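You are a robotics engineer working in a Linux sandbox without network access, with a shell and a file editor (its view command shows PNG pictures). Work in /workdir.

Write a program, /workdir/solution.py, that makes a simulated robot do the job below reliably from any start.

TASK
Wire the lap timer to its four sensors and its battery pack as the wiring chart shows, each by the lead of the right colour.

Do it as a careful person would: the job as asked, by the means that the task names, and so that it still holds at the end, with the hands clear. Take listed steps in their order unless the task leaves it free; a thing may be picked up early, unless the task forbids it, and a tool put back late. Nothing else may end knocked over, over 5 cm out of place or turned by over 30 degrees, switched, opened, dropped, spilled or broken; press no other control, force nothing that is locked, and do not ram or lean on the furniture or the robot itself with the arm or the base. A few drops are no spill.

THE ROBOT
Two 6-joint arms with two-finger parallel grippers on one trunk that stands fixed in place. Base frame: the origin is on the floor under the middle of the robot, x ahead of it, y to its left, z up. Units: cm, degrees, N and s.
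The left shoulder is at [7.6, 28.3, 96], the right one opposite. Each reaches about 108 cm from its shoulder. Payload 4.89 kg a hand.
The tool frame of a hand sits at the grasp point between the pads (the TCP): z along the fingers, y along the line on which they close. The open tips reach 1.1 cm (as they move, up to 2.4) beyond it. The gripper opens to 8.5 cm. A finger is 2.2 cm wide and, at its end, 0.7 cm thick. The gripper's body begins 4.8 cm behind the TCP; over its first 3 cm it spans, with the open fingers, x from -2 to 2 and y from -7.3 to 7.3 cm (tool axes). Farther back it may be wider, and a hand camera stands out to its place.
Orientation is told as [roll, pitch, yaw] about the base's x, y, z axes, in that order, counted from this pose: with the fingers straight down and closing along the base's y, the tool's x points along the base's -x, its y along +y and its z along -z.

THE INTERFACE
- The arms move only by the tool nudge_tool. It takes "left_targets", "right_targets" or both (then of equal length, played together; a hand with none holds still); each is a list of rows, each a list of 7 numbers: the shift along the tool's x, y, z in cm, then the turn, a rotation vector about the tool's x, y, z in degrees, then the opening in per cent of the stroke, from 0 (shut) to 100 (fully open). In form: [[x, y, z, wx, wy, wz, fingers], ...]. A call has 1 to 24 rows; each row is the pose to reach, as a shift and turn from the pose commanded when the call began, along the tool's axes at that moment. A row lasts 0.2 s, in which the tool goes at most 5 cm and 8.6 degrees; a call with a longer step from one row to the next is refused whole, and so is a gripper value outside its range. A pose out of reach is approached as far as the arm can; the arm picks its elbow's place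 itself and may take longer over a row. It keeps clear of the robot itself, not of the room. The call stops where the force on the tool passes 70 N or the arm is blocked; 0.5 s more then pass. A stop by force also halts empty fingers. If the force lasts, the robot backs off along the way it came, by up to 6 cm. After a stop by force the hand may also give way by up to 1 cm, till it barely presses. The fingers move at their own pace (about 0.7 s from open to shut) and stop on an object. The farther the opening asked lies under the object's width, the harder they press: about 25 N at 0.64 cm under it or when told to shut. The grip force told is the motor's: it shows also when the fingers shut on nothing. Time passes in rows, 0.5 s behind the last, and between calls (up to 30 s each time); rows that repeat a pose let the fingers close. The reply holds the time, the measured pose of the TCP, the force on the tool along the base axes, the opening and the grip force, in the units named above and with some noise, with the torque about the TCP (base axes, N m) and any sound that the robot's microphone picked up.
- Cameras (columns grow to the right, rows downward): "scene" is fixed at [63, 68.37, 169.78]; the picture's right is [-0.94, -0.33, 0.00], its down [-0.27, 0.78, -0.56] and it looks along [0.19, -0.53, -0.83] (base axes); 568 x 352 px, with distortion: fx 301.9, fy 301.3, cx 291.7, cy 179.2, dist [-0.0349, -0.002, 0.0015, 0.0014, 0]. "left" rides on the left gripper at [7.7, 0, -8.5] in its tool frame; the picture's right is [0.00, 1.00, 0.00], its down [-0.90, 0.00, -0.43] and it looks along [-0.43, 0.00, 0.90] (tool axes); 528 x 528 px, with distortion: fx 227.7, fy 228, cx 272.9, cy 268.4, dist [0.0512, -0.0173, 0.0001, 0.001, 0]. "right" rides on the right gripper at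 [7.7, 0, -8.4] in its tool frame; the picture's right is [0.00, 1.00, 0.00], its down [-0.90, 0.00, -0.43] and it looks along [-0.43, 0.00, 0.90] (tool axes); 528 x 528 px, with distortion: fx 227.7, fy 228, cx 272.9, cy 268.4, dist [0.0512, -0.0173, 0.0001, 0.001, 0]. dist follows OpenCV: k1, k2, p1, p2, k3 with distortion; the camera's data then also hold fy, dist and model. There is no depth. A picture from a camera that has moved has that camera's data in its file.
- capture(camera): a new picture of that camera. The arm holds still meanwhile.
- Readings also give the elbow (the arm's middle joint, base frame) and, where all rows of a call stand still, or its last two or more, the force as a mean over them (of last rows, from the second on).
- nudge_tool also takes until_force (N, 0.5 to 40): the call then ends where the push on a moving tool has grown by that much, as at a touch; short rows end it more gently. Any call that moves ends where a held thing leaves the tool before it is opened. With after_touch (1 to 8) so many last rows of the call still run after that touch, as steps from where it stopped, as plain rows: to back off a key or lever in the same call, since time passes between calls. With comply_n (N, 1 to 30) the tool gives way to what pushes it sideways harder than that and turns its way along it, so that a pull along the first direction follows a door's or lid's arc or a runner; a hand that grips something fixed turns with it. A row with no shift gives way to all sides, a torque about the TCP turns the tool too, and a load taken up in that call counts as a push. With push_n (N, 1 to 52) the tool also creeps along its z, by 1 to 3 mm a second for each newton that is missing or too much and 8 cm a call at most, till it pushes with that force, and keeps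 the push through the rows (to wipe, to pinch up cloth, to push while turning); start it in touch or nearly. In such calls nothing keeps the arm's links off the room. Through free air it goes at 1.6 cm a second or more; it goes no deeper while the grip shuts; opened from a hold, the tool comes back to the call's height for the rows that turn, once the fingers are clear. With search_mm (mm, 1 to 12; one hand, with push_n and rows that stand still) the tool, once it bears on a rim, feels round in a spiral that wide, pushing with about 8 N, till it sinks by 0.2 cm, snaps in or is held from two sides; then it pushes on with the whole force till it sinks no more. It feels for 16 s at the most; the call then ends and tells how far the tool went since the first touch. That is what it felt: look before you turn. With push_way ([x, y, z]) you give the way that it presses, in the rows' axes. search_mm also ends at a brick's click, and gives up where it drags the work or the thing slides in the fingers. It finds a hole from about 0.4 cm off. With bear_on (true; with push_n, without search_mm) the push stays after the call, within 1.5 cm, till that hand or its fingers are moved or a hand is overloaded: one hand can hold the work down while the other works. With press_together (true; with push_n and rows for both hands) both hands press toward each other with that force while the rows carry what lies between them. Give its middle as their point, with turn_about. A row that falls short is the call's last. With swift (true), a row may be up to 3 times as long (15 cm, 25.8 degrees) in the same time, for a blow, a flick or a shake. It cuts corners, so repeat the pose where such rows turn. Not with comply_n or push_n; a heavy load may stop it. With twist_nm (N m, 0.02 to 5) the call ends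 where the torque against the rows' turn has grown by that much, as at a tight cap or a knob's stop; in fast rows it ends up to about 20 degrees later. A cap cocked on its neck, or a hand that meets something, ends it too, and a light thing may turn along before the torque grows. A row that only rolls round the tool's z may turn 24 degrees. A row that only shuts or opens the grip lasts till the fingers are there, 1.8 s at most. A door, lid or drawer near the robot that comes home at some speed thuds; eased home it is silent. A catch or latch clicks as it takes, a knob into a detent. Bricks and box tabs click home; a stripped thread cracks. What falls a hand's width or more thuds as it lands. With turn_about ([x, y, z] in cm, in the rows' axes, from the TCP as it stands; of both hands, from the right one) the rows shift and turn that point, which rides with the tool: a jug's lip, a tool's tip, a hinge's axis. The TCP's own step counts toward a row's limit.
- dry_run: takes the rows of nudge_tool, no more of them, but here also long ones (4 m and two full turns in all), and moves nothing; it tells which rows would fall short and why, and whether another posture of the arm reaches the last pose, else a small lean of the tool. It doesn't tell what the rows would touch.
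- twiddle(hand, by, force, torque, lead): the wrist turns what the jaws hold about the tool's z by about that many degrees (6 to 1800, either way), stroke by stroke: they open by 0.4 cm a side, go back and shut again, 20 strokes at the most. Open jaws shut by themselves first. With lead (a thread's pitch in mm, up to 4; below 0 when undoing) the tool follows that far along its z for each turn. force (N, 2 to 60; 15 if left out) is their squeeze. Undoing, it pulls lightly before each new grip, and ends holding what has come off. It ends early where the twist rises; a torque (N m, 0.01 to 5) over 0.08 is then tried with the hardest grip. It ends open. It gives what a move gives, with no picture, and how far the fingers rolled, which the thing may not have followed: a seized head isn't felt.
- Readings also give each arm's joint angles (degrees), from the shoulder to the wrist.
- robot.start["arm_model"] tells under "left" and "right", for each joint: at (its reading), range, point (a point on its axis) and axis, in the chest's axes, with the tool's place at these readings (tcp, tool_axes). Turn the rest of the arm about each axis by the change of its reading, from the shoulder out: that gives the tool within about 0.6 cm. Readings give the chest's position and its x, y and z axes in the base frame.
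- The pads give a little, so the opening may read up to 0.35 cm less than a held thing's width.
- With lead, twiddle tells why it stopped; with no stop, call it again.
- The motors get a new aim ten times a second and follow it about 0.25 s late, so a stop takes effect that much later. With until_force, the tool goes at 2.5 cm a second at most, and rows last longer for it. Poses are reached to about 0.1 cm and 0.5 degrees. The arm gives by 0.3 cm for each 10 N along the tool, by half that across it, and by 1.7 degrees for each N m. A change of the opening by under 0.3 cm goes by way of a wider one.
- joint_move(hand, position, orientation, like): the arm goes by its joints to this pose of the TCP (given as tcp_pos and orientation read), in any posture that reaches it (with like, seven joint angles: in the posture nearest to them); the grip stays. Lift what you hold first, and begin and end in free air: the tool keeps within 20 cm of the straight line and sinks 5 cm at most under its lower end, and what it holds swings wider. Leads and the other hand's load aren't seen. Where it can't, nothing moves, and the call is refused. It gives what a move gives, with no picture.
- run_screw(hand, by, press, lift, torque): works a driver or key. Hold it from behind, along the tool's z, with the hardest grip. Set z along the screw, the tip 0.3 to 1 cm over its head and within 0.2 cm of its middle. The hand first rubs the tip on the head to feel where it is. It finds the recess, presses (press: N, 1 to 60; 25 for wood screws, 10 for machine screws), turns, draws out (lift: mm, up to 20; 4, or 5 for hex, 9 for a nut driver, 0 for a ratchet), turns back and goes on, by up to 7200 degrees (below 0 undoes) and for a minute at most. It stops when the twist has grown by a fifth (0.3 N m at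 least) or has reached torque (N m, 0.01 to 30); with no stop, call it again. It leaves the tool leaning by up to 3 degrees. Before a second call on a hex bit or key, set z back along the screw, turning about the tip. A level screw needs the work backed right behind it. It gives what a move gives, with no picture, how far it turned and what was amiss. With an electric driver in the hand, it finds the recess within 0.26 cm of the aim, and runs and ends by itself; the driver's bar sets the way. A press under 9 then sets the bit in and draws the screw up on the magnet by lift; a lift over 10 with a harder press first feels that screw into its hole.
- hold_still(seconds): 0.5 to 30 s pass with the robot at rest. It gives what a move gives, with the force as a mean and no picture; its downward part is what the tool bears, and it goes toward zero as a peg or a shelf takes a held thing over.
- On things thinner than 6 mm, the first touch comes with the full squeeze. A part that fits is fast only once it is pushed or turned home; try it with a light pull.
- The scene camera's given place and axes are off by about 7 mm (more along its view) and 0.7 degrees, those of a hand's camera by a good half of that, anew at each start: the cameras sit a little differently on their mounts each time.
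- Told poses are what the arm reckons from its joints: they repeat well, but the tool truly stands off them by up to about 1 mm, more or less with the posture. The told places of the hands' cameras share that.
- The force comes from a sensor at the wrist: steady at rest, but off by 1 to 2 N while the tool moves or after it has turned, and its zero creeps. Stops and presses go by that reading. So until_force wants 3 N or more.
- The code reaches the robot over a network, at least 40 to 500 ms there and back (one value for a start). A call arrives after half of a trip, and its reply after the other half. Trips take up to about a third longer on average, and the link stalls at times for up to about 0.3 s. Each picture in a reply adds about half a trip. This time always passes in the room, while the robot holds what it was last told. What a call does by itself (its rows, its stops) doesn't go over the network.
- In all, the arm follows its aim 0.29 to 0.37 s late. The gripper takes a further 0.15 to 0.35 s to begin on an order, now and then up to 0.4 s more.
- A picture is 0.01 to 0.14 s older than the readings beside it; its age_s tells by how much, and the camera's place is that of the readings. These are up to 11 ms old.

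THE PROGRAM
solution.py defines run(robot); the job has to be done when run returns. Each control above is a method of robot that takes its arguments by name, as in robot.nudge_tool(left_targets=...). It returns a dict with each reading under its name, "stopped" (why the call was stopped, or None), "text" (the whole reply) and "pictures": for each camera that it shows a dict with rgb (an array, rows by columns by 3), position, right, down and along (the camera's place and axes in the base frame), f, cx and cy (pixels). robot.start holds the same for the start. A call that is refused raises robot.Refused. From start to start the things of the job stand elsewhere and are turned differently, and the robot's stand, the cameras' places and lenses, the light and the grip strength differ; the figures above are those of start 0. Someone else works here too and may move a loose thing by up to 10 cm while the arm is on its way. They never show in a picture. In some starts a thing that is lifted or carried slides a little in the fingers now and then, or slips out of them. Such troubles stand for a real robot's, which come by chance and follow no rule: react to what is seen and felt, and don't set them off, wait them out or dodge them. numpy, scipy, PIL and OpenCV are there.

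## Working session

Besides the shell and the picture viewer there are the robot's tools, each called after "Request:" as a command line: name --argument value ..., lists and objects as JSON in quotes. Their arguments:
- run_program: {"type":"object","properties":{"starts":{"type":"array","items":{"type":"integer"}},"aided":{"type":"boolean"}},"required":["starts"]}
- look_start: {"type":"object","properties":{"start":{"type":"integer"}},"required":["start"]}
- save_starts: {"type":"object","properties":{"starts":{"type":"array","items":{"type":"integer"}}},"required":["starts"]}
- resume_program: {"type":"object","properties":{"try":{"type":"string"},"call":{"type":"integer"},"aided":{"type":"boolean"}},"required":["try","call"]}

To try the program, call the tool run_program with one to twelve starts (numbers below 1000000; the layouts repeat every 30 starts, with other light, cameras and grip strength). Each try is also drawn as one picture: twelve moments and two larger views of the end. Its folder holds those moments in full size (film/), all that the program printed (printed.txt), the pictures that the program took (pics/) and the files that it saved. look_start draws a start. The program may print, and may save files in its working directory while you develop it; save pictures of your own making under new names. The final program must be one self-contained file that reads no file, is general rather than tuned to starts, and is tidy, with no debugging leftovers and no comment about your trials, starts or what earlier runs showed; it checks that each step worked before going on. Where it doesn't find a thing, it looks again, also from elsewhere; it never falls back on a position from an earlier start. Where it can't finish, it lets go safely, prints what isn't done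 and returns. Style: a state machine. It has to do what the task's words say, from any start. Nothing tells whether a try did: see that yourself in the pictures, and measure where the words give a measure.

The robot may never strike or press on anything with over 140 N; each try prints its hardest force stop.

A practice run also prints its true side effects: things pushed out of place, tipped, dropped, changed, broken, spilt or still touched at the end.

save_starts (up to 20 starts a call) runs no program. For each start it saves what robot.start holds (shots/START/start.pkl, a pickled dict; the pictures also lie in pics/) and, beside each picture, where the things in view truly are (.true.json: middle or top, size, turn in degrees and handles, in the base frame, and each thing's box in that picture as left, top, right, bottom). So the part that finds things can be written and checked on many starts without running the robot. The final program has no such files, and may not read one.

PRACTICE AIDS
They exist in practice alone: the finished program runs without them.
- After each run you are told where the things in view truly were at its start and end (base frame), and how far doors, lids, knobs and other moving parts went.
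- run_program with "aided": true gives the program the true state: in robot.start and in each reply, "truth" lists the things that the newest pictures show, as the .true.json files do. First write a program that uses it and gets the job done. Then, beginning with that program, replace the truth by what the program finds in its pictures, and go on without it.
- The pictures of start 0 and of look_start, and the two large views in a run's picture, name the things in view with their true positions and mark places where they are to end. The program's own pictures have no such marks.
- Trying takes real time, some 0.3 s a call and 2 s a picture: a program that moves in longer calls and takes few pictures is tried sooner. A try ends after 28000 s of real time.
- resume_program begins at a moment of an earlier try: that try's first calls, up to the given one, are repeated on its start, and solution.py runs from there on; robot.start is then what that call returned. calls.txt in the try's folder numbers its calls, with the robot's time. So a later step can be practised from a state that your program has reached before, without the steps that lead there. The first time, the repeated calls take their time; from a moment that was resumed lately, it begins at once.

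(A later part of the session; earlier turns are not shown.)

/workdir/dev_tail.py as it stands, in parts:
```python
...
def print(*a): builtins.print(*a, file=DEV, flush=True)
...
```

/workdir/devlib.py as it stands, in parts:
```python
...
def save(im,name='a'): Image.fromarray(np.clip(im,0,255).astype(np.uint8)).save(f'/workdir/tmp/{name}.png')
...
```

Request:
run_program --starts '[120,125,128,134,137,147,121,122]'

```text
start 120: the program ran to its end; ended at 924 s after 295 calls; force stops 0; side effects: none; picture: runs/022_start120/film.png
truly, at the start (base frame, cm): blue lead middle [89.0, -51.1, 74.3]; blue plug middle [99.0, -41.3, 74.7], turned -58.0 degrees; blue plug middle [102.1, -46.2, 74.7], turned -58.0 degrees; red lead middle [87.3, 30.5, 74.3]; red plug middle [100.9, 32.1, 74.7], turned -93.0 degrees; red plug middle [100.6, 26.3, 74.7], turned -93.0 degrees; white lead middle [76.3, 55.2, 74.3]; white plug middle [90.3, 55.2, 74.7], turned -102.0 degrees; white plug middle [89.1, 49.5, 74.7], turned -102.0 degrees; green lead middle [75.7, 38.9, 74.3]; green plug middle [89.7, 37.9, 74.7], turned -106.0 degrees; green plug middle [88.1, 32.3, 74.7], turned -106.0 degrees; yellow lead middle [96.8, -25.3, 74.3]; yellow plug middle [110.5, -28.4, 74.7], turned -115.0 degrees; yellow plug middle [108.1, -33.7, 74.7], turned -115.0 degrees
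truly, at the end (base frame, cm): blue lead middle [68.2, 16.8, 76.4]; blue plug middle [80.6, 23.0, 77.6], turned 90.0 degrees; blue plug middle [80.6, 10.8, 77.6], turned -90.0 degrees; red lead middle [69.3, -0.9, 76.5]; red plug middle [80.6, 7.4, 77.6], turned -90.0 degrees; red plug middle [80.6, -9.5, 77.6], turned 90.0 degrees; white lead middle [67.3, 11.8, 76.2]; white plug middle [80.6, 16.5, 77.6], turned -90.0 degrees; white plug middle [80.6, 4.0, 77.6], turned 90.0 degrees; green lead middle [69.7, -10.9, 76.6]; green plug middle [80.6, 0.6, 77.6], turned -90.0 degrees; green plug middle [80.6, -22.5, 77.6], turned 88.0 degrees; yellow lead middle [68.3, -10.2, 77.0]; yellow plug middle [80.6, -16.0, 77.6], turned -91.0 degrees; yellow plug middle [80.6, -2.8, 77.5], turned 83.0 degrees
All five leads are plugged in.

start 125: the program ran to its end; ended at 918 s after 293 calls; force stops 0; side effects: none; picture: runs/022_start125/film.png
truly, at the start (base frame, cm): blue lead middle [78.3, -55.5, 74.3]; blue plug middle [92.0, -58.2, 74.7], turned -113.0 degrees; blue plug middle [89.7, -63.5, 74.7], turned -113.0 degrees; red lead middle [93.7, 27.1, 74.3]; red plug middle [106.5, 21.6, 74.7], turned -125.0 degrees; red plug middle [103.2, 16.9, 74.7], turned -125.0 degrees; white lead middle [78.6, 33.3, 74.4]; white plug middle [92.6, 34.0, 74.7], turned -73.0 degrees; green lead middle [78.9, 16.5, 74.3]; green plug middle [91.3, 22.2, 74.7], turned -81.0 degrees; green plug middle [92.9, 18.1, 74.7], turned -72.0 degrees; yellow lead middle [95.4, -43.9, 74.3]; yellow plug middle [109.7, -43.4, 74.7], turned -107.0 degrees; yellow plug middle [108.0, -49.0, 74.7], turned -107.0 degrees; wiring chart middle [104.2, -18.1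, 92.3], turned -84.0 degrees
truly, at the end (base frame, cm): blue lead middle [70.9, 6.8, 75.5]; blue plug middle [80.6, 8.0, 77.6], turned -90.0 degrees; blue plug middle [80.6, -4.2, 77.6], turned -91.0 degrees; red lead middle [68.8, -14.8, 75.5]; red plug middle [80.6, -24.5, 77.6], turned -90.0 degrees; red plug middle [80.6, -7.6, 77.5], turned -90.0 degrees; white lead middle [71.1, -9.8, 75.5]; white plug middle [80.6, 1.5, 77.6], turned -90.0 degrees; white plug middle [80.6, -11.0, 77.6], turned -90.0 degrees; green lead middle [70.3, -25.8, 75.4]; green plug middle [80.6, -37.5, 77.6], turned -90.0 degrees; green plug middle [80.6, -14.4, 77.6], turned -90.0 degrees; yellow lead middle [70.3, -21.7, 75.7]; yellow plug middle [80.6, -17.8, 77.5], turned -90.0 degrees; yellow plug middle [80.6, -31.0, 77.6], turned -90.0 degrees
All five leads are plugged in.

start 128: the program ran to its end; ended at 869 s after 266 calls; force stops 0; side effects: none; picture: runs/022_start128/film.png
truly, at the start (base frame, cm): blue lead middle [95.1, -52.8, 74.3]; blue plug middle [105.7, -43.7, 74.7], turned -61.0 degrees; blue plug middle [108.5, -48.8, 74.7], turned -61.0 degrees; red lead middle [75.8, 21.7, 74.3]; red plug middle [86.7, 29.9, 74.7], turned -58.0 degrees; red plug middle [89.7, 25.0, 74.7], turned -58.0 degrees; white lead middle [84.0, 59.9, 74.2]; white plug middle [96.7, 54.0, 74.7], turned -128.0 degrees; white plug middle [93.2, 49.4, 74.7], turned -128.0 degrees; green lead middle [89.4, 42.2, 74.3]; green plug middle [103.2, 39.6, 74.7], turned -113.0 degrees; green plug middle [100.9, 34.3, 74.7], turned -113.0 degrees; yellow lead middle [77.1, -45.4, 74.3]; yellow plug middle [89.6, -39.1, 74.7], turned -75.0 degrees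; yellow plug middle [91.1, -44.7, 74.7], turned -75.0 degrees
truly, at the end (base frame, cm): blue lead middle [68.6, 10.9, 75.5]; blue plug middle [80.6, 5.8, 77.6], turned -90.0 degrees; blue plug middle [80.6, 18.0, 77.6], turned -90.0 degrees; red lead middle [68.9, -5.4, 75.9]; red plug middle [80.6, 2.4, 77.6], turned -90.0 degrees; red plug middle [80.6, -14.5, 77.6], turned 89.0 degrees; white lead middle [68.3, 4.9, 75.6]; white plug middle [80.6, -1.0, 77.6], turned -90.0 degrees; white plug middle [80.6, 11.5, 77.6], turned -90.0 degrees; green lead middle [70.1, -15.7, 75.9]; green plug middle [80.6, -27.5, 77.5], turned -91.0 degrees; green plug middle [80.6, -4.4, 77.6], turned -90.0 degrees; yellow lead middle [70.4, -10.7, 76.0]; yellow plug middle [80.6, -7.8, 77.6], turned -90.0 degrees; yellow plug middle [80.6, -21.0, 77.6], turned -90.0 degrees
All five leads are plugged in.

start 134: the program ran to its end; ended at 841 s after 272 calls; force stops 0; side effects: none; picture: runs/022_start134/film.png
truly, at the start (base frame, cm): blue lead middle [82.3, -51.0, 74.4]; blue plug middle [94.6, -44.8, 74.7], turned -72.0 degrees; blue plug middle [96.5, -50.4, 74.7], turned -76.0 degrees; red lead middle [76.9, 28.3, 74.3]; red plug middle [90.9, 29.6, 74.7], turned -97.0 degrees; red plug middle [90.2, 23.9, 74.7], turned -97.0 degrees; white lead middle [81.3, 49.3, 74.3]; white plug middle [94.6, 53.6, 74.7], turned -84.0 degrees; white plug middle [95.2, 47.8, 74.7], turned -84.0 degrees; green lead middle [88.8, 37.1, 74.3]; green plug middle [101.5, 43.0, 74.7], turned -77.0 degrees; green plug middle [102.8, 37.3, 74.7], turned -77.0 degrees; yellow lead middle [88.9, -46.3, 74.3]; yellow plug middle [98.7, -36.7, 74.7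], turned -61.0 degrees; yellow plug middle [102.3, -41.5, 74.7], turned -57.0 degrees
truly, at the end (base frame, cm): blue lead middle [68.2, 11.0, 75.8]; blue plug middle [80.6, 5.8, 77.6], turned -91.0 degrees; blue plug middle [80.6, 18.0, 77.6], turned -90.0 degrees; red lead middle [67.8, -5.3, 75.5]; red plug middle [80.6, 2.4, 77.6], turned -90.0 degrees; red plug middle [80.6, -14.5, 77.6], turned 90.0 degrees; white lead middle [68.2, 5.8, 75.6]; white plug middle [80.6, -1.0, 77.6], turned -90.0 degrees; white plug middle [80.6, 11.5, 77.6], turned -90.0 degrees; green lead middle [70.0, -16.0, 76.5]; green plug middle [80.6, -4.4, 77.6], turned -90.0 degrees; green plug middle [80.6, -27.5, 77.6], turned 90.0 degrees; yellow lead middle [69.5, -12.7, 76.0]; yellow plug middle [80.6, -7.8, 77.6], turned -90.0 degrees; yellow plug middle [80.6, -21.0, 77.6], turned -90.0 degrees
All five leads are plugged in.

start 137: the program ran to its end; ended at 1000 s after 311 calls; force stops 0; side effects: none; picture: runs/022_start137/film.png
truly, at the start (base frame, cm): blue lead middle [83.0, -41.7, 74.3]; blue plug middle [96.2, -46.1, 74.7], turned -120.0 degrees; blue plug middle [93.3, -51.1, 74.7], turned -120.0 degrees; red lead middle [78.9, 30.7, 74.3]; red plug middle [92.8, 29.2, 74.7], turned -108.0 degrees; red plug middle [91.0, 23.7, 74.7], turned -108.0 degrees; white lead middle [96.9, 46.7, 74.3]; white plug middle [110.8, 49.0, 74.7], turned -88.0 degrees; white plug middle [110.4, 43.2, 74.7], turned -91.0 degrees; green lead middle [91.3, 36.1, 74.3]; green plug middle [104.2, 31.9, 74.7], turned -119.0 degrees; green plug middle [102.1, 26.5, 74.7], turned -125.0 degrees; yellow lead middle [96.1, -30.5, 74.3]; yellow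 plug middle [109.8, -31.8, 74.7], turned -108.0 degrees; yellow plug middle [108.0, -37.3, 74.7], turned -108.0 degrees
truly, at the end (base frame, cm): blue lead middle [68.2, 12.7, 76.2]; blue plug middle [80.6, 18.0, 77.6], turned 90.0 degrees; blue plug middle [80.6, 5.8, 77.6], turned -90.0 degrees; red lead middle [75.7, -10.5, 75.5]; red plug middle [80.6, 2.4, 77.6], turned -90.0 degrees; red plug middle [80.6, -14.5, 77.6], turned -90.0 degrees; white lead middle [70.7, 1.7, 76.7]; white plug middle [80.6, -1.0, 77.6], turned 90.0 degrees; white plug middle [80.6, 11.5, 77.6], turned -90.0 degrees; green lead middle [70.3, -15.8, 75.5]; green plug middle [80.6, -27.5, 77.6], turned -90.0 degrees; green plug middle [80.6, -4.4, 77.6], turned -90.0 degrees; yellow lead middle [69.7, -14.5, 75.7]; yellow plug middle [80.6, -21.0, 77.6], turned -90.0 degrees; yellow plug middle [80.6, -7.8, 77.6], turned -90.0 degrees
All five leads are plugged in.

start 147: the program ran to its end; ended at 955 s after 291 calls; force stops 0; side effects: none; picture: runs/022_start147/film.png
truly, at the start (base frame, cm): blue lead middle [78.7, -33.9, 74.3]; blue plug middle [92.5, -31.4, 74.7], turned -92.0 degrees; blue plug middle [92.3, -37.2, 74.7], turned -92.0 degrees; red lead middle [81.5, 33.2, 74.3]; red plug middle [94.5, 28.1, 74.7], turned -123.0 degrees; red plug middle [91.3, 23.3, 74.7], turned -123.0 degrees; white lead middle [96.2, 39.4, 74.3]; white plug middle [109.9, 42.4, 74.7], turned -90.0 degrees; white plug middle [109.9, 36.6, 74.7], turned -90.0 degrees; green lead middle [90.2, 26.4, 74.5]; green plug middle [104.0, 28.4, 74.7], turned -95.0 degrees; green plug middle [103.4, 22.6, 74.7], turned -95.0 degrees; yellow lead middle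 [95.9, -31.2, 74.4]; yellow plug middle [109.7, -32.0, 74.7], turned -105.0 degrees; yellow plug middle [108.2, -37.6, 74.7], turned -105.0 degrees
truly, at the end (base frame, cm): blue lead middle [69.2, 10.0, 76.1]; blue plug middle [80.6, 18.0, 77.6], turned 91.0 degrees; blue plug middle [80.6, 5.8, 77.6], turned -90.0 degrees; red lead middle [71.0, -6.0, 76.4]; red plug middle [80.6, 2.4, 77.6], turned -90.0 degrees; red plug middle [80.6, -14.5, 77.6], turned 90.0 degrees; white lead middle [68.1, 4.8, 76.9]; white plug middle [80.6, 11.5, 77.6], turned -90.0 degrees; white plug middle [80.6, -1.0, 77.6], turned 90.0 degrees; green lead middle [70.5, -16.4, 76.7]; green plug middle [80.6, -4.4, 77.6], turned -89.0 degrees; green plug middle [80.6, -27.5, 77.6], turned 90.0 degrees; yellow lead middle [74.7, -7.1, 76.2]; yellow plug middle [80.6, -7.8, 77.6], turned -89.0 degrees; yellow plug middle [80.6, -21.0, 77.6], turned -90.0 degrees
All five leads are plugged in.

start 121: the program ran to its end; ended at 847 s after 271 calls; force stops 0; side effects: none; picture: runs/022_start121/film.png
truly, at the start (base frame, cm): blue lead middle [91.2, -45.8, 74.4]; blue plug middle [104.9, -48.7, 74.7], turned -111.0 degrees; blue plug middle [102.6, -54.0, 74.7], turned -111.0 degrees; red lead middle [72.8, 29.8, 74.3]; red plug middle [86.5, 32.5, 74.7], turned -90.0 degrees; red plug middle [86.5, 26.8, 74.7], turned -90.0 degrees; white lead middle [96.3, 44.3, 74.3]; white plug middle [109.5, 39.6, 74.7], turned -121.0 degrees; white plug middle [106.5, 34.7, 74.7], turned -121.0 degrees; green lead middle [94.5, 28.0, 74.5]; green plug middle [108.1, 23.9, 74.6], turned -123.0 degrees; green plug middle [105.0, 19.0, 74.6], turned -123.0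 degrees; yellow lead middle [93.5, -48.6, 74.3]; yellow plug middle [102.7, -38.1, 74.7], turned -57.0 degrees; yellow plug middle [106.3, -42.8, 74.7], turned -53.0 degrees
truly, at the end (base frame, cm): blue lead middle [68.5, 6.9, 75.3]; blue plug middle [80.6, 0.8, 77.6], turned -90.0 degrees; blue plug middle [80.6, 13.0, 77.6], turned -90.0 degrees; red lead middle [69.1, -10.8, 75.3]; red plug middle [80.6, -19.5, 77.6], turned -90.0 degrees; red plug middle [80.6, -2.6, 77.6], turned -90.0 degrees; white lead middle [68.3, 0.8, 75.4]; white plug middle [80.6, -6.0, 77.5], turned -90.0 degrees; white plug middle [80.6, 6.5, 77.6], turned -90.0 degrees; green lead middle [68.9, -18.6, 76.1]; green plug middle [80.6, -32.5, 77.6], turned -90.0 degrees; green plug middle [80.6, -9.4, 77.6], turned -90.0 degrees; yellow lead middle [70.4, -16.4, 76.1]; yellow plug middle [80.6, -12.8, 77.6], turned -90.0 degrees; yellow plug middle [80.6, -26.0, 77.6], turned -90.0 degrees
All five leads are plugged in.

start 122: the program ran to its end; ended at 1113 s after 330 calls; force stops 0; side effects: none; picture: runs/022_start122/film.png
truly, at the start (base frame, cm): blue lead middle [74.9, -57.6, 74.3]; blue plug middle [86.7, -50.2, 74.7], turned -70.0 degrees; blue plug middle [88.7, -55.6, 74.7], turned -70.0 degrees; red lead middle [77.5, 18.8, 74.3]; red plug middle [87.8, 20.4, 74.7], turned -53.0 degrees; red plug middle [91.3, 15.7, 74.7], turned -53.0 degrees; white lead middle [78.5, 44.9, 74.3]; white plug middle [92.5, 45.7, 74.7], turned -99.0 degrees; white plug middle [91.6, 40.0, 74.7], turned -99.0 degrees; green lead middle [94.5, 21.7, 74.3]; green plug middle [105.9, 22.0, 74.7], turned -70.0 degrees; green plug middle [107.9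, 16.6, 74.7], turned -70.0 degrees; yellow lead middle [87.3, -41.4, 74.3]; yellow plug middle [101.3, -40.7, 74.7], turned -99.0 degrees; yellow plug middle [100.3, -46.4, 74.7], turned -99.0 degrees
truly, at the end (base frame, cm): blue lead middle [68.6, 6.2, 75.2]; blue plug middle [80.6, 0.8, 77.6], turned -90.0 degrees; blue plug middle [80.6, 13.0, 77.6], turned -89.0 degrees; red lead middle [70.6, -7.5, 76.6]; red plug middle [80.6, -2.6, 77.6], turned -90.0 degrees; red plug middle [80.6, -19.5, 77.5], turned -90.0 degrees; white lead middle [68.9, -2.3, 75.8]; white plug middle [80.6, 6.5, 77.6], turned -89.0 degrees; white plug middle [80.6, -6.0, 77.6], turned -90.0 degrees; green lead middle [70.4, -21.3, 75.5]; green plug middle [80.6, -32.5, 77.5], turned -90.0 degrees; green plug middle [80.6, -9.4, 77.6], turned -90.0 degrees; yellow lead middle [72.1, -13.5, 75.4]; yellow plug middle [80.6, -12.8, 77.5], turned -89.0 degrees; yellow plug middle [80.6, -26.0, 77.6], turned -91.0 degrees
All five leads are plugged in.
```

View /workdir/runs/022_start137/film.png

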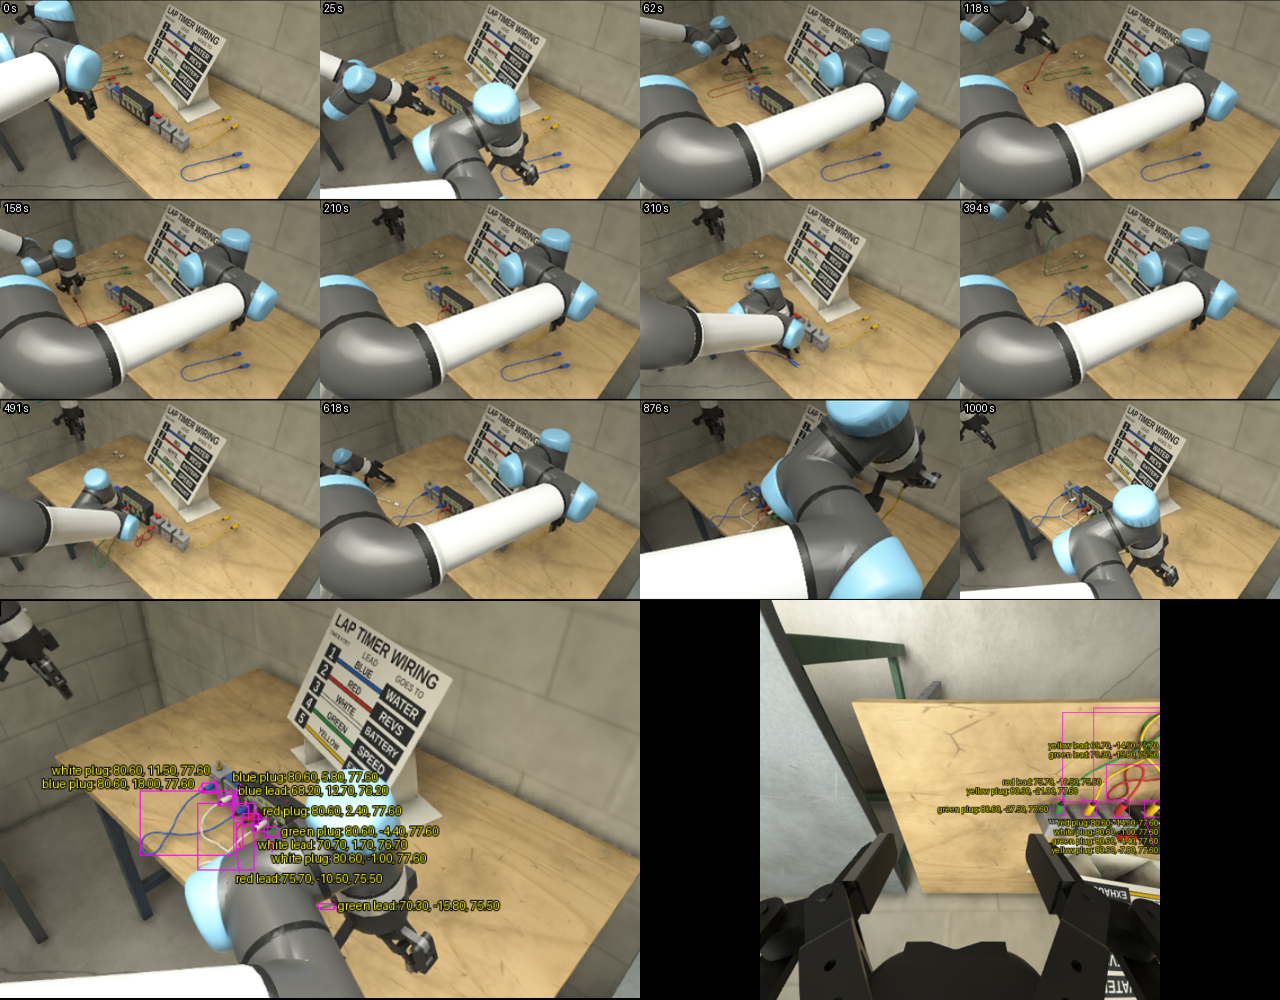

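```bash
cd /workdir && cp solution.py tmp/final_v1.py && ls runs/022_start137 runs/022_start137/pics | head -40; for s in 120 121 122 125 128 134 137 147; do echo $s; cat runs/022_start$s/printed.txt; done; head -5 runs/022_start137/calls.txt
```

```text
runs/022_start137:
calls.txt
film
film.png
pics
printed.txt
solution.py

runs/022_start137/pics:
000_left.json
000_left.png
000_right.json
000_right.png
000_scene.json
000_scene.png
005_left.json
005_left.png
007_left.json
007_left.png
009_left.json
009_left.png
013_right.json
013_right.png
015_right.json
015_right.png
018_right.json
018_right.png
022_left.json
022_left.png
024_left.json
024_left.png
026_left.json
026_left.png
031_right.json
031_right.png
035_left.json
035_left.png
039_left.json
039_left.png
042_left.json
120
All five leads are plugged in.
121
All five leads are plugged in.
122
All five leads are plugged in.
125
All five leads are plugged in.
128
All five leads are plugged in.
134
All five leads are plugged in.
137
All five leads are plugged in.
147
All five leads are plugged in.
1 2.7 s nudge_tool
2 4.2 s nudge_tool
3 6.0 s nudge_tool
4 6.2 s capture
5 8.3 s nudge_tool
```

```bash
cd /workdir && python3 - <<'E'
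import glob
from PIL import Image
fs=sorted(glob.glob('runs/022_start137/pics/*.png'))
print(len(fs), fs[-4:])
ims=[Image.open(f).convert('RGB').rotate(180) for f in fs[-3:]]
ch=[f for f in fs if '035_' in f][0]
ims.append(Image.open(ch).convert('RGB').rotate(180))
W=Image.new('RGB',(1056,1056))
for k,i in enumerate(ims): W.paste(i,((k%2)*528,(k//2)*528))
W.save('tmp/a.png')
E
```

```text
79 ['runs/022_start137/pics/350_left.png', 'runs/022_start137/pics/352_left.png', 'runs/022_start137/pics/354_left.png', 'runs/022_start137/pics/357_right.png']
```

View /workdir/tmp/a.png

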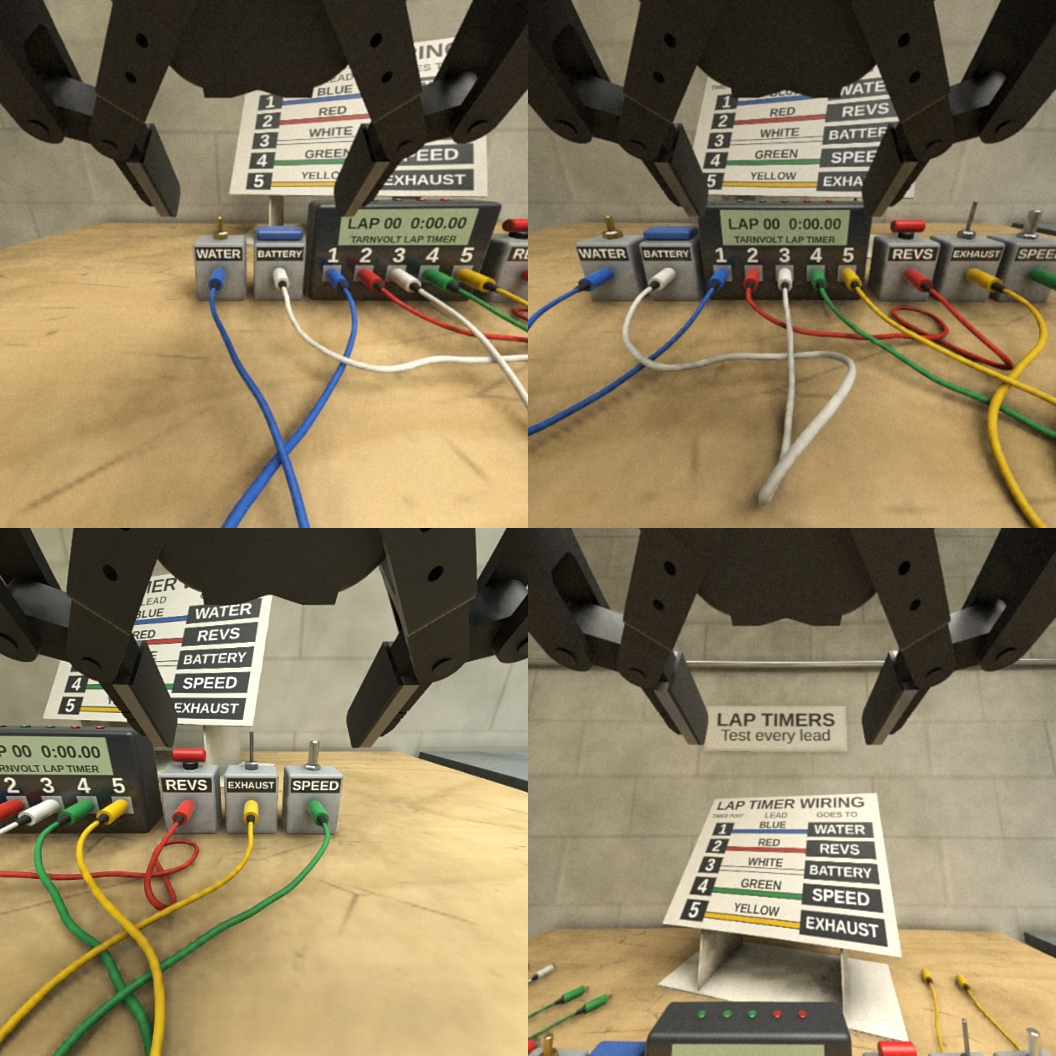

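Request:
run_program --starts '[303,304,306,307,309,310,311,312,313,315,316]'

```text
start 303: the program ran to its end; ended at 915 s after 308 calls; force stops 0; side effects: none; picture: runs/023_start303/film.png
truly, at the start (base frame, cm): blue lead middle [85.4, -49.0, 74.3]; blue plug middle [94.3, -38.2, 74.7], turned -51.0 degrees; blue plug middle [97.9, -42.7, 74.7], turned -51.0 degrees; red lead middle [83.0, 33.5, 74.3]; red plug middle [96.9, 31.4, 74.7], turned -110.0 degrees; red plug middle [94.8, 26.0, 74.7], turned -110.0 degrees; white lead middle [95.9, 44.5, 74.5]; white plug middle [105.5, 54.1, 74.7], turned -54.0 degrees; white plug middle [108.9, 49.4, 74.7], turned -54.0 degrees; green lead middle [84.8, 47.2, 74.3]; green plug middle [98.7, 49.3, 74.7], turned -93.0 degrees; green plug middle [98.3, 43.5, 74.7], turned -93.0 degrees; yellow lead middle [84.3, -28.3, 74.3]; yellow plug middle [98.6, -27.6, 74.7], turned -106.0 degrees; yellow plug middle [97.0, -33.2, 74.7], turned -106.0 degrees
truly, at the end (base frame, cm): blue lead middle [73.4, 16.4, 75.5]; blue plug middle [85.6, 10.8, 77.6], turned -90.0 degrees; blue plug middle [85.6, 23.0, 77.6], turned -90.0 degrees; red lead middle [73.8, -1.4, 76.6]; red plug middle [85.6, 7.4, 77.6], turned -90.0 degrees; red plug middle [85.6, -9.5, 77.6], turned 89.0 degrees; white lead middle [74.4, 7.0, 76.6]; white plug middle [85.6, 16.5, 77.6], turned -90.0 degrees; white plug middle [85.6, 4.0, 77.6], turned 90.0 degrees; green lead middle [75.4, -11.0, 77.1]; green plug middle [85.6, 0.6, 77.6], turned -90.0 degrees; green plug middle [85.6, -22.5, 77.6], turned 90.0 degrees; yellow lead middle [74.6, -7.0, 76.4]; yellow plug middle [85.6, -2.8, 77.6], turned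 -89.0 degrees; yellow plug middle [85.6, -16.0, 77.6], turned -90.0 degrees
blue lead: it is not where it was seen
All five leads are plugged in.

start 304: the program ran to its end; ended at 860 s after 280 calls; force stops 0; side effects: none; picture: runs/023_start304/film.png
truly, at the start (base frame, cm): blue lead middle [85.5, -48.7, 74.4]; blue plug middle [98.4, -45.1, 74.7], turned -85.0 degrees; blue plug middle [99.8, -50.5, 74.7], turned -88.0 degrees; red lead middle [91.0, 19.7, 77.0]; red plug middle [101.5, 27.1, 74.7], turned -70.0 degrees; red plug middle [103.5, 21.6, 74.7], turned -70.0 degrees; white lead middle [94.1, 47.6, 74.3]; white plug middle [108.0, 45.7, 74.7], turned -110.0 degrees; white plug middle [106.0, 40.3, 74.7], turned -110.0 degrees; green lead middle [85.5, 33.0, 74.3]; green plug middle [98.6, 38.1, 74.7], turned -81.0 degrees; green plug middle [99.5, 32.4, 74.7], turned -81.0 degrees; yellow lead middle [86.8, -42.1, 74.3]; yellow plug middle [98.6, -34.5, 74.7], turned -68.0 degrees; yellow plug middle [100.5, -39.9, 74.7], turned -74.0 degrees
truly, at the end (base frame, cm): blue lead middle [68.3, 11.0, 75.8]; blue plug middle [80.6, 5.8, 77.6], turned -90.0 degrees; blue plug middle [80.6, 18.0, 77.6], turned -90.0 degrees; red lead middle [71.8, -8.8, 76.6]; red plug middle [80.6, 2.4, 77.6], turned -90.0 degrees; red plug middle [80.6, -14.5, 77.6], turned -90.0 degrees; white lead middle [68.3, 5.5, 75.5]; white plug middle [80.6, -1.0, 77.6], turned -90.0 degrees; white plug middle [80.6, 11.5, 77.6], turned -90.0 degrees; green lead middle [70.0, -15.9, 75.8]; green plug middle [80.6, -27.5, 77.6], turned -90.0 degrees; green plug middle [80.6, -4.4, 77.6], turned -90.0 degrees; yellow lead middle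 [69.0, -13.6, 75.3]; yellow plug middle [80.6, -21.0, 77.6], turned -90.0 degrees; yellow plug middle [80.6, -7.8, 77.6], turned 91.0 degrees
yellow lead: it slipped in the fingers
All five leads are plugged in.

start 306: the program ran to its end; ended at 1003 s after 325 calls; force stops 0; side effects: none; picture: runs/023_start306/film.png
truly, at the start (base frame, cm): blue lead middle [84.2, -52.2, 74.4]; blue plug middle [98.2, -52.8, 74.7], turned -98.0 degrees; blue plug middle [96.7, -58.2, 74.7], turned -103.0 degrees; red lead middle [79.4, 20.7, 74.3]; red plug middle [92.9, 20.9, 74.7], turned -92.0 degrees; red plug middle [92.7, 15.2, 74.7], turned -92.0 degrees; white lead middle [96.7, 36.9, 74.3]; white plug middle [110.7, 37.4, 74.7], turned -100.0 degrees; white plug middle [109.7, 31.7, 74.7], turned -100.0 degrees; green lead middle [95.6, 25.4, 74.3]; green plug middle [109.6, 26.6, 74.7], turned -97.0 degrees; green plug middle [108.9, 20.8, 74.7], turned -97.0 degrees; yellow lead middle [89.2, -48.2, 74.3]; yellow plug middle [100.6, -40.8, 74.7], turned -74.0 degrees; yellow plug middle [103.3, -46.1, 74.7], turned -72.0 degrees
truly, at the end (base frame, cm): blue lead middle [69.0, 5.4, 76.1]; blue plug middle [80.6, 13.0, 77.6], turned -90.0 degrees; blue plug middle [80.6, 0.8, 77.6], turned -91.0 degrees; red lead middle [68.9, -10.8, 76.2]; red plug middle [80.6, -2.6, 77.6], turned -90.0 degrees; red plug middle [80.6, -19.5, 77.6], turned 91.0 degrees; white lead middle [68.4, 3.0, 76.4]; white plug middle [80.6, -6.0, 77.6], turned -90.0 degrees; white plug middle [80.6, 6.5, 77.6], turned -90.0 degrees; green lead middle [69.3, -21.0, 77.1]; green plug middle [80.6, -9.4, 77.6], turned 90.0 degrees; green plug middle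 [80.6, -32.5, 77.6], turned 89.0 degrees; yellow lead middle [73.8, -12.4, 75.4]; yellow plug middle [80.6, -12.8, 77.6], turned -90.0 degrees; yellow plug middle [80.6, -26.0, 77.6], turned -90.0 degrees
All five leads are plugged in.

start 307: the program ran to its end; ended at 1833 s after 686 calls; force stops 0; side effects: none; picture: runs/023_start307/film.png
truly, at the start (base frame, cm): blue lead middle [97.5, -36.3, 74.3]; blue plug middle [110.1, -29.4, 74.7], turned -99.0 degrees; blue plug middle [109.2, -35.1, 74.7], turned -99.0 degrees; red lead middle [78.1, 28.0, 74.3]; red plug middle [90.6, 34.3, 74.7], turned -75.0 degrees; red plug middle [92.1, 28.7, 74.7], turned -77.0 degrees; white lead middle [80.6, 50.2, 74.3]; white plug middle [94.4, 47.8, 74.7], turned -88.0 degrees; green lead middle [85.9, 43.7, 74.3]; green plug middle [100.4, 43.2, 74.7], turned -120.0 degrees; green plug middle [97.5, 38.2, 74.7], turned -120.0 degrees; yellow lead middle [86.5, -28.7, 74.3]; yellow plug middle [100.8, -27.7, 74.7], turned -106.0 degrees; yellow plug middle [99.2, -33.3, 74.7], turned -106.0 degrees
truly, at the end (base frame, cm): blue lead middle [63.4, 4.6, 68.6]; blue plug middle [58.7, 2.5, 48.2], turned 40.0 degrees; blue plug middle [80.6, 10.8, 77.6], turned -89.0 degrees; red lead middle [76.9, -5.6, 75.5]; red plug middle [80.6, 7.4, 77.5], turned -90.0 degrees; red plug middle [80.6, -9.5, 77.6], turned -90.0 degrees; white lead middle [77.0, 12.6, 75.5]; white plug middle [80.6, 16.5, 77.6], turned -90.0 degrees; white plug middle [80.6, 4.0, 77.6], turned -90.0 degrees; green lead middle [74.9, -15.8, 75.4]; green plug middle [80.6, -22.5, 77.6], turned -90.0 degrees; green plug middle [80.6, 0.6, 77.6], turned -90.0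 degrees; yellow lead middle [68.7, -9.1, 75.4]; yellow plug middle [80.6, -16.0, 77.6], turned -90.0 degrees; yellow plug middle [80.6, -2.8, 77.6], turned 91.0 degrees
blue lead: it keeps shifting
blue lead: it caught on something
Not done: the blue lead(s).

start 309: the program ran to its end; ended at 937 s after 270 calls; force stops 0; side effects: none; picture: runs/023_start309/film.png
truly, at the start (base frame, cm): blue lead middle [82.4, -46.4, 74.3]; blue plug middle [95.8, -42.6, 74.7], turned -86.0 degrees; blue plug middle [96.2, -48.4, 74.7], turned -86.0 degrees; red lead middle [80.5, 34.1, 74.3]; red plug middle [93.7, 29.2, 74.7], turned -122.0 degrees; red plug middle [90.6, 24.3, 74.7], turned -122.0 degrees; white lead middle [92.6, 43.0, 74.8]; white plug middle [105.3, 48.3, 74.7], turned -78.0 degrees; white plug middle [106.5, 42.6, 74.7], turned -78.0 degrees; green lead middle [81.6, 48.3, 74.3]; green plug middle [94.7, 43.3, 74.7], turned -123.0 degrees; green plug middle [91.5, 38.4, 74.7], turned -123.0 degrees; yellow lead middle [81.8, -29.9, 74.3]; yellow plug middle [94.5, -23.4, 74.7], turned -83.0 degrees; yellow plug middle [95.2, -29.2, 74.7], turned -83.0 degrees
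truly, at the end (base frame, cm): blue lead middle [68.4, 15.0, 76.1]; blue plug middle [80.6, 23.0, 77.6], turned 90.0 degrees; blue plug middle [80.6, 10.8, 77.6], turned -90.0 degrees; red lead middle [69.0, -0.9, 76.1]; red plug middle [80.6, 7.4, 77.6], turned -90.0 degrees; red plug middle [80.6, -9.5, 77.6], turned 90.0 degrees; white lead middle [68.5, 11.4, 76.3]; white plug middle [80.6, 16.5, 77.6], turned -90.0 degrees; white plug middle [80.6, 4.0, 77.6], turned 90.0 degrees; green lead middle [74.2, -13.3, 75.7]; green plug middle [80.6, 0.6, 77.6], turned -90.0 degrees; green plug middle [80.6, -22.5, 77.6], turned -89.0 degrees; yellow lead middle [70.1, -6.0, 76.1]; yellow plug middle [80.6, -2.8, 77.5], turned -90.0 degrees; yellow plug middle [80.6, -16.0, 77.6], turned -90.0 degrees
All five leads are plugged in.

start 310: the program ran to its end; ended at 1005 s after 323 calls; force stops 0; side effects: none; picture: runs/023_start310/film.png
truly, at the start (base frame, cm): blue lead middle [96.2, -42.8, 74.3]; blue plug middle [108.3, -35.9, 74.7], turned -72.0 degrees; blue plug middle [110.1, -41.4, 74.7], turned -72.0 degrees; red lead middle [85.3, 17.7, 74.3]; red plug middle [97.6, 19.1, 74.7], turned -74.0 degrees; red plug middle [99.2, 13.5, 74.7], turned -74.0 degrees; white lead middle [77.1, 34.2, 74.3]; white plug middle [87.2, 43.9, 74.7], turned -58.0 degrees; white plug middle [90.3, 38.9, 74.7], turned -58.0 degrees; green lead middle [91.2, 22.2, 74.3]; green plug middle [104.8, 24.8, 74.7], turned -93.0 degrees; green plug middle [104.5, 18.9, 74.7], turned -93.0 degrees; yellow lead middle [86.0, -37.7, 74.3]; yellow plug middle [97.3, -28.6, 74.7], turned -81.0 degrees; yellow plug middle [98.3, -34.3, 74.7],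 turned -81.0 degrees
truly, at the end (base frame, cm): blue lead middle [68.6, 5.4, 75.7]; blue plug middle [80.6, 0.8, 77.6], turned -90.0 degrees; blue plug middle [80.6, 13.0, 77.6], turned -89.0 degrees; red lead middle [68.9, -10.3, 76.1]; red plug middle [80.6, -2.6, 77.6], turned -90.0 degrees; red plug middle [80.6, -19.5, 77.5], turned 90.0 degrees; white lead middle [68.3, 0.1, 75.4]; white plug middle [80.6, -6.0, 77.6], turned -90.0 degrees; white plug middle [80.6, 6.5, 77.6], turned -90.0 degrees; green lead middle [69.8, -22.8, 75.4]; green plug middle [80.6, -9.4, 77.6], turned -91.0 degrees; green plug middle [80.6, -32.5, 77.5], turned -89.0 degrees; yellow lead middle [69.6, -16.6, 76.1]; yellow plug middle [80.6, -26.0, 77.5], turned -91.0 degrees; yellow plug middle [80.6, -12.8, 77.6], turned 90.0 degrees
red lead: the fingers shut to 0.09 cm
All five leads are plugged in.

start 311: the program ran to its end; ended at 849 s after 265 calls; force stops 0; side effects: none; picture: runs/023_start311/film.png
truly, at the start (base frame, cm): blue lead middle [90.6, -53.6, 74.3]; blue plug middle [101.7, -45.2, 74.7], turned -65.0 degrees; blue plug middle [104.2, -50.4, 74.7], turned -65.0 degrees; red lead middle [87.1, 22.5, 74.3]; red plug middle [99.1, 25.3, 74.7], turned -67.0 degrees; red plug middle [101.4, 20.0, 74.7], turned -67.0 degrees; white lead middle [86.6, 54.6, 74.3]; white plug middle [100.5, 53.3, 74.7], turned -108.0 degrees; white plug middle [98.8, 47.7, 74.7], turned -108.0 degrees; green lead middle [83.0, 41.6, 74.3]; green plug middle [96.6, 38.4, 74.7], turned -115.0 degrees; green plug middle [94.1, 33.2, 74.7], turned -115.0 degrees; yellow lead middle [82.3, -35.4, 74.3]; yellow plug middle [91.2, -24.5, 74.7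], turned -59.0 degrees; yellow plug middle [94.2, -29.4, 74.7], turned -59.0 degrees
truly, at the end (base frame, cm): blue lead middle [68.8, 10.2, 75.5]; blue plug middle [80.6, 5.8, 77.6], turned -90.0 degrees; blue plug middle [80.6, 18.0, 77.6], turned -89.0 degrees; red lead middle [68.9, -4.0, 76.4]; red plug middle [80.6, 2.4, 77.6], turned -90.0 degrees; red plug middle [80.6, -14.5, 77.6], turned 90.0 degrees; white lead middle [68.4, 5.3, 75.3]; white plug middle [80.6, -1.0, 77.6], turned -90.0 degrees; white plug middle [80.6, 11.5, 77.6], turned -90.0 degrees; green lead middle [70.3, -16.0, 75.4]; green plug middle [80.6, -27.5, 77.5], turned -91.0 degrees; green plug middle [80.6, -4.4, 77.6], turned -90.0 degrees; yellow lead middle [70.0, -11.8, 75.9]; yellow plug middle [80.6, -7.8, 77.6], turned -90.0 degrees; yellow plug middle [80.6, -21.0, 77.6], turned -91.0 degrees
All five leads are plugged in.

start 312: the program ran to its end; ended at 905 s after 265 calls; force stops 0; side effects: none; picture: runs/023_start312/film.png
truly, at the start (base frame, cm): blue lead middle [96.7, -40.6, 74.3]; blue plug middle [110.6, -41.8, 74.7], turned -107.0 degrees; blue plug middle [109.0, -47.4, 74.7], turned -107.0 degrees; red lead middle [77.9, 36.5, 74.3]; red plug middle [91.8, 36.1, 74.7], turned -104.0 degrees; red plug middle [90.5, 30.4, 74.7], turned -103.0 degrees; white lead middle [93.1, 40.6, 74.3]; white plug middle [104.4, 45.1, 74.7], turned -56.0 degrees; white plug middle [107.6, 40.3, 74.7], turned -56.0 degrees; green lead middle [85.9, 30.5, 74.4]; green plug middle [99.3, 33.4, 74.7], turned -90.0 degrees; green plug middle [99.8, 27.8, 74.7], turned -91.0 degrees; yellow lead middle [85.4, -37.2, 74.4]; yellow plug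 middle [95.9, -28.1, 74.7], turned -61.0 degrees; yellow plug middle [98.8, -33.2, 74.7], turned -63.0 degrees
truly, at the end (base frame, cm): blue lead middle [68.2, 11.7, 76.3]; blue plug middle [80.6, 18.0, 77.6], turned 90.0 degrees; blue plug middle [80.6, 5.8, 77.6], turned -90.0 degrees; red lead middle [69.2, -5.9, 75.3]; red plug middle [80.6, -14.5, 77.6], turned -90.0 degrees; red plug middle [80.6, 2.4, 77.6], turned -90.0 degrees; white lead middle [68.2, 5.8, 76.1]; white plug middle [80.6, 11.5, 77.6], turned -90.0 degrees; white plug middle [80.6, -1.0, 77.6], turned 90.0 degrees; green lead middle [70.0, -15.4, 75.7]; green plug middle [80.6, -27.5, 77.6], turned -90.0 degrees; green plug middle [80.6, -4.4, 77.6], turned -90.0 degrees; yellow lead middle [68.9, -14.3, 75.4]; yellow plug middle [80.6, -21.0, 77.6], turned -90.0 degrees; yellow plug middle [80.6, -7.8, 77.6], turned 90.0 degrees
All five leads are plugged in.

start 313: the program ran to its end; ended at 1038 s after 291 calls; force stops 0; side effects: none; picture: runs/023_start313/film.png
truly, at the start (base frame, cm): blue lead middle [98.1, -43.9, 74.3]; blue plug middle [112.0, -40.2, 74.7], turned -99.0 degrees; blue plug middle [111.1, -45.9, 74.7], turned -99.0 degrees; red lead middle [89.3, 17.0, 76.8]; red plug middle [101.9, 20.7, 74.7], turned -84.0 degrees; red plug middle [102.5, 14.9, 74.7], turned -84.0 degrees; white lead middle [82.1, 35.0, 74.3]; white plug middle [94.1, 43.3, 74.7], turned -59.0 degrees; white plug middle [95.1, 37.5, 74.7], turned -70.0 degrees; green lead middle [93.3, 27.0, 74.3]; green plug middle [106.7, 30.9, 74.7], turned -86.0 degrees; green plug middle [107.4, 25.1, 74.7], turned -86.0 degrees; yellow lead middle [90.4,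 -38.5, 74.3]; yellow plug middle [103.5, -33.9, 74.7], turned -83.0 degrees; yellow plug middle [104.3, -39.6, 74.7], turned -83.0 degrees
truly, at the end (base frame, cm): blue lead middle [68.3, 5.7, 76.5]; blue plug middle [80.6, 13.0, 77.6], turned 90.0 degrees; blue plug middle [80.6, 0.8, 77.6], turned -90.0 degrees; red lead middle [71.0, -10.6, 77.1]; red plug middle [80.6, -2.6, 77.6], turned -90.0 degrees; red plug middle [80.6, -19.5, 77.6], turned -89.0 degrees; white lead middle [68.6, 1.1, 75.3]; white plug middle [80.6, -6.0, 77.6], turned -90.0 degrees; white plug middle [80.6, 6.5, 77.6], turned -89.0 degrees; green lead middle [70.7, -21.3, 75.6]; green plug middle [80.6, -9.4, 77.6], turned -90.0 degrees; green plug middle [80.6, -32.5, 77.6], turned 89.0 degrees; yellow lead middle [71.0, -14.5, 76.8]; yellow plug middle [80.6, -12.8, 77.6], turned -90.0 degrees; yellow plug middle [80.6, -26.0, 77.6], turned -91.0 degrees
All five leads are plugged in.

start 315: the program ran to its end; ended at 1051 s after 291 calls; force stops 0; side effects: none; picture: runs/023_start315/film.png
truly, at the start (base frame, cm): blue lead middle [74.8, -50.2, 74.3]; blue plug middle [88.5, -52.9, 74.7], turned -113.0 degrees; blue plug middle [86.2, -58.3, 74.7], turned -113.0 degrees; red lead middle [73.1, 28.2, 74.3]; red plug middle [86.7, 31.6, 74.7], turned -88.0 degrees; red plug middle [86.9, 25.8, 74.7], turned -88.0 degrees; white lead middle [75.9, 42.5, 74.3]; white plug middle [88.9, 47.8, 74.7], turned -80.0 degrees; white plug middle [89.9, 42.1, 74.7], turned -80.0 degrees; green lead middle [93.4, 21.4, 74.3]; green plug middle [104.4, 29.8, 74.7], turned -65.0 degrees; green plug middle [106.8, 24.5, 74.7], turned -65.0 degrees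; yellow lead middle [82.8, -38.2, 74.3]; yellow plug middle [96.3, -33.2, 74.7], turned -102.0 degrees; yellow plug middle [95.2, -38.8, 74.7], turned -102.0 degrees
truly, at the end (base frame, cm): blue lead middle [70.3, 10.1, 75.9]; blue plug middle [80.6, 13.0, 77.6], turned -90.0 degrees; blue plug middle [80.6, 0.8, 77.6], turned -90.0 degrees; red lead middle [72.0, -15.0, 76.1]; red plug middle [80.6, -2.6, 77.6], turned -90.0 degrees; red plug middle [80.6, -19.5, 77.6], turned -90.0 degrees; white lead middle [68.3, -0.7, 75.7]; white plug middle [80.6, -6.0, 77.6], turned -90.0 degrees; white plug middle [80.6, 6.5, 77.6], turned -90.0 degrees; green lead middle [70.4, -21.2, 75.8]; green plug middle [80.6, -9.4, 77.6], turned -90.0 degrees; green plug middle [80.6, -32.5, 77.6], turned 90.0 degrees; yellow lead middle [69.3, -18.3, 75.8]; yellow plug middle [80.6, -26.0, 77.6], turned -90.0 degrees; yellow plug middle [80.6, -12.8, 77.6], turned 90.0 degrees
All five leads are plugged in.

start 316: the program ran to its end; ended at 899 s after 269 calls; force stops 0; side effects: none; picture: runs/023_start316/film.png
truly, at the start (base frame, cm): blue lead middle [73.5, -46.4, 74.3]; blue plug middle [87.1, -43.2, 74.7], turned -89.0 degrees; blue plug middle [87.3, -49.0, 74.7], turned -89.0 degrees; red lead middle [79.5, 22.5, 74.3]; red plug middle [90.8, 29.4, 74.7], turned -58.0 degrees; red plug middle [93.8, 24.5, 74.7], turned -58.0 degrees; white lead middle [86.2, 50.0, 74.3]; white plug middle [99.8, 53.3, 74.7], turned -88.0 degrees; white plug middle [100.0, 47.5, 74.7], turned -88.0 degrees; green lead middle [92.2, 41.8, 74.3]; green plug middle [106.2, 41.5, 74.7], turned -103.0 degrees; green plug middle [104.9, 35.8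, 74.7], turned -103.0 degrees; yellow lead middle [93.7, -30.0, 74.3]; yellow plug middle [106.8, -23.8, 74.7], turned -96.0 degrees; yellow plug middle [106.2, -29.6, 74.7], turned -96.0 degrees
truly, at the end (base frame, cm): blue lead middle [68.4, 10.2, 76.3]; blue plug middle [80.6, 18.0, 77.6], turned 91.0 degrees; blue plug middle [80.6, 5.8, 77.5], turned -91.0 degrees; red lead middle [69.1, -5.6, 75.8]; red plug middle [80.6, 2.4, 77.6], turned -89.0 degrees; red plug middle [80.6, -14.5, 77.6], turned 89.0 degrees; white lead middle [69.6, 2.4, 76.3]; white plug middle [80.6, 11.5, 77.6], turned -90.0 degrees; white plug middle [80.6, -1.0, 77.6], turned -90.0 degrees; green lead middle [70.2, -16.1, 76.4]; green plug middle [80.6, -4.4, 77.6], turned -90.0 degrees; green plug middle [80.6, -27.5, 77.6], turned 90.0 degrees; yellow lead middle [70.0, -11.3, 76.5]; yellow plug middle [80.6, -7.8, 77.6], turned -90.0 degrees; yellow plug middle [80.6, -21.0, 77.6], turned -90.0 degrees
All five leads are plugged in.
```

```bash
cd /workdir
ls runs/023_start307/pics | grep png | tr '\n' ' ' | cut -c1-1500; echo; ls runs/023_start307/film; grep -n capture runs/023_start307/calls.txt | head -50 | awk '{printf "%s:%s ", $1, $2}'
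```

```text
000_left.png 000_right.png 000_scene.png 005_left.png 007_left.png 010_left.png 013_right.png 016_right.png 018_right.png 022_left.png 024_left.png 027_left.png 031_right.png 035_left.png 039_left.png 042_left.png 043_right.png 046_left.png 062_left.png 069_left.png 072_left.png 073_right.png 075_left.png 091_left.png 098_left.png 100_left.png 101_right.png 103_left.png 116_left.png 123_left.png 125_left.png 126_right.png 129_left.png 142_left.png 149_left.png 151_left.png 152_right.png 154_left.png 168_left.png 174_left.png 176_left.png 177_right.png 180_left.png 191_left.png 198_left.png 200_left.png 201_right.png 203_right.png 217_right.png 224_right.png 226_right.png 227_left.png 229_right.png 241_right.png 247_right.png 249_right.png 250_left.png 253_right.png 265_right.png 272_right.png 274_right.png 275_left.png 278_right.png 281_right.png 284_right.png 290_right.png 292_right.png 293_left.png 295_right.png 297_right.png 313_right.png 315_right.png 316_left.png 318_left.png 320_left.png 323_right.png 326_left.png 329_left.png 331_left.png 345_left.png 347_left.png 348_right.png 351_left.png 353_left.png 356_right.png 359_left.png 361_left.png 364_left.png 379_left.png 381_left.png 382_right.png 384_left.png 386_left.png 389_right.png 392_left.png 394_left.png 397_right.png 412_right.png 414_right.png 415_left.png 417_left.png 419_left.png 422_right.png 426_left.png 428_left.png 430_left.png 444_left.png 446_left.png 447_right.png 449_left.png 451_left.png 455_right.png

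00_0s.png
01_39s.png
02_122s.png
03_189s.png
04_280s.png
05_405s.png
06_651s.png
07_904s.png
08_1117s.png
09_1310s.png
10_1614s.png
11_1833s.png
4:4:7.2 6:6:9.5 8:8:11.5 11:11:16.0 13:13:18.2 15:15:20.3 18:18:26.6 20:20:29.8 22:22:32.2 25:25:39.0 28:28:46.6 31:31:56.0 33:33:60.7 34:34:61.4 36:36:66.7 47:47:135.7 53:53:149.2 55:55:154.0 56:56:154.7 58:58:161.6 70:70:201.6 76:76:215.1 78:78:219.8 79:79:220.5 81:81:225.3 91:91:270.9 97:97:285.3 99:99:290.1 100:100:290.7 102:102:296.2 113:113:342.0 119:119:355.4 121:121:360.2 122:122:360.8 124:124:365.8 135:135:432.8 141:141:446.6 143:143:451.4 144:144:452.1 146:146:457.8 156:156:499.6 162:162:513.6 164:164:518.6 165:165:519.2 167:167:524.6 179:179:600.7 185:185:614.5 187:187:619.5 188:188:620.3 190:190:626.2 
```

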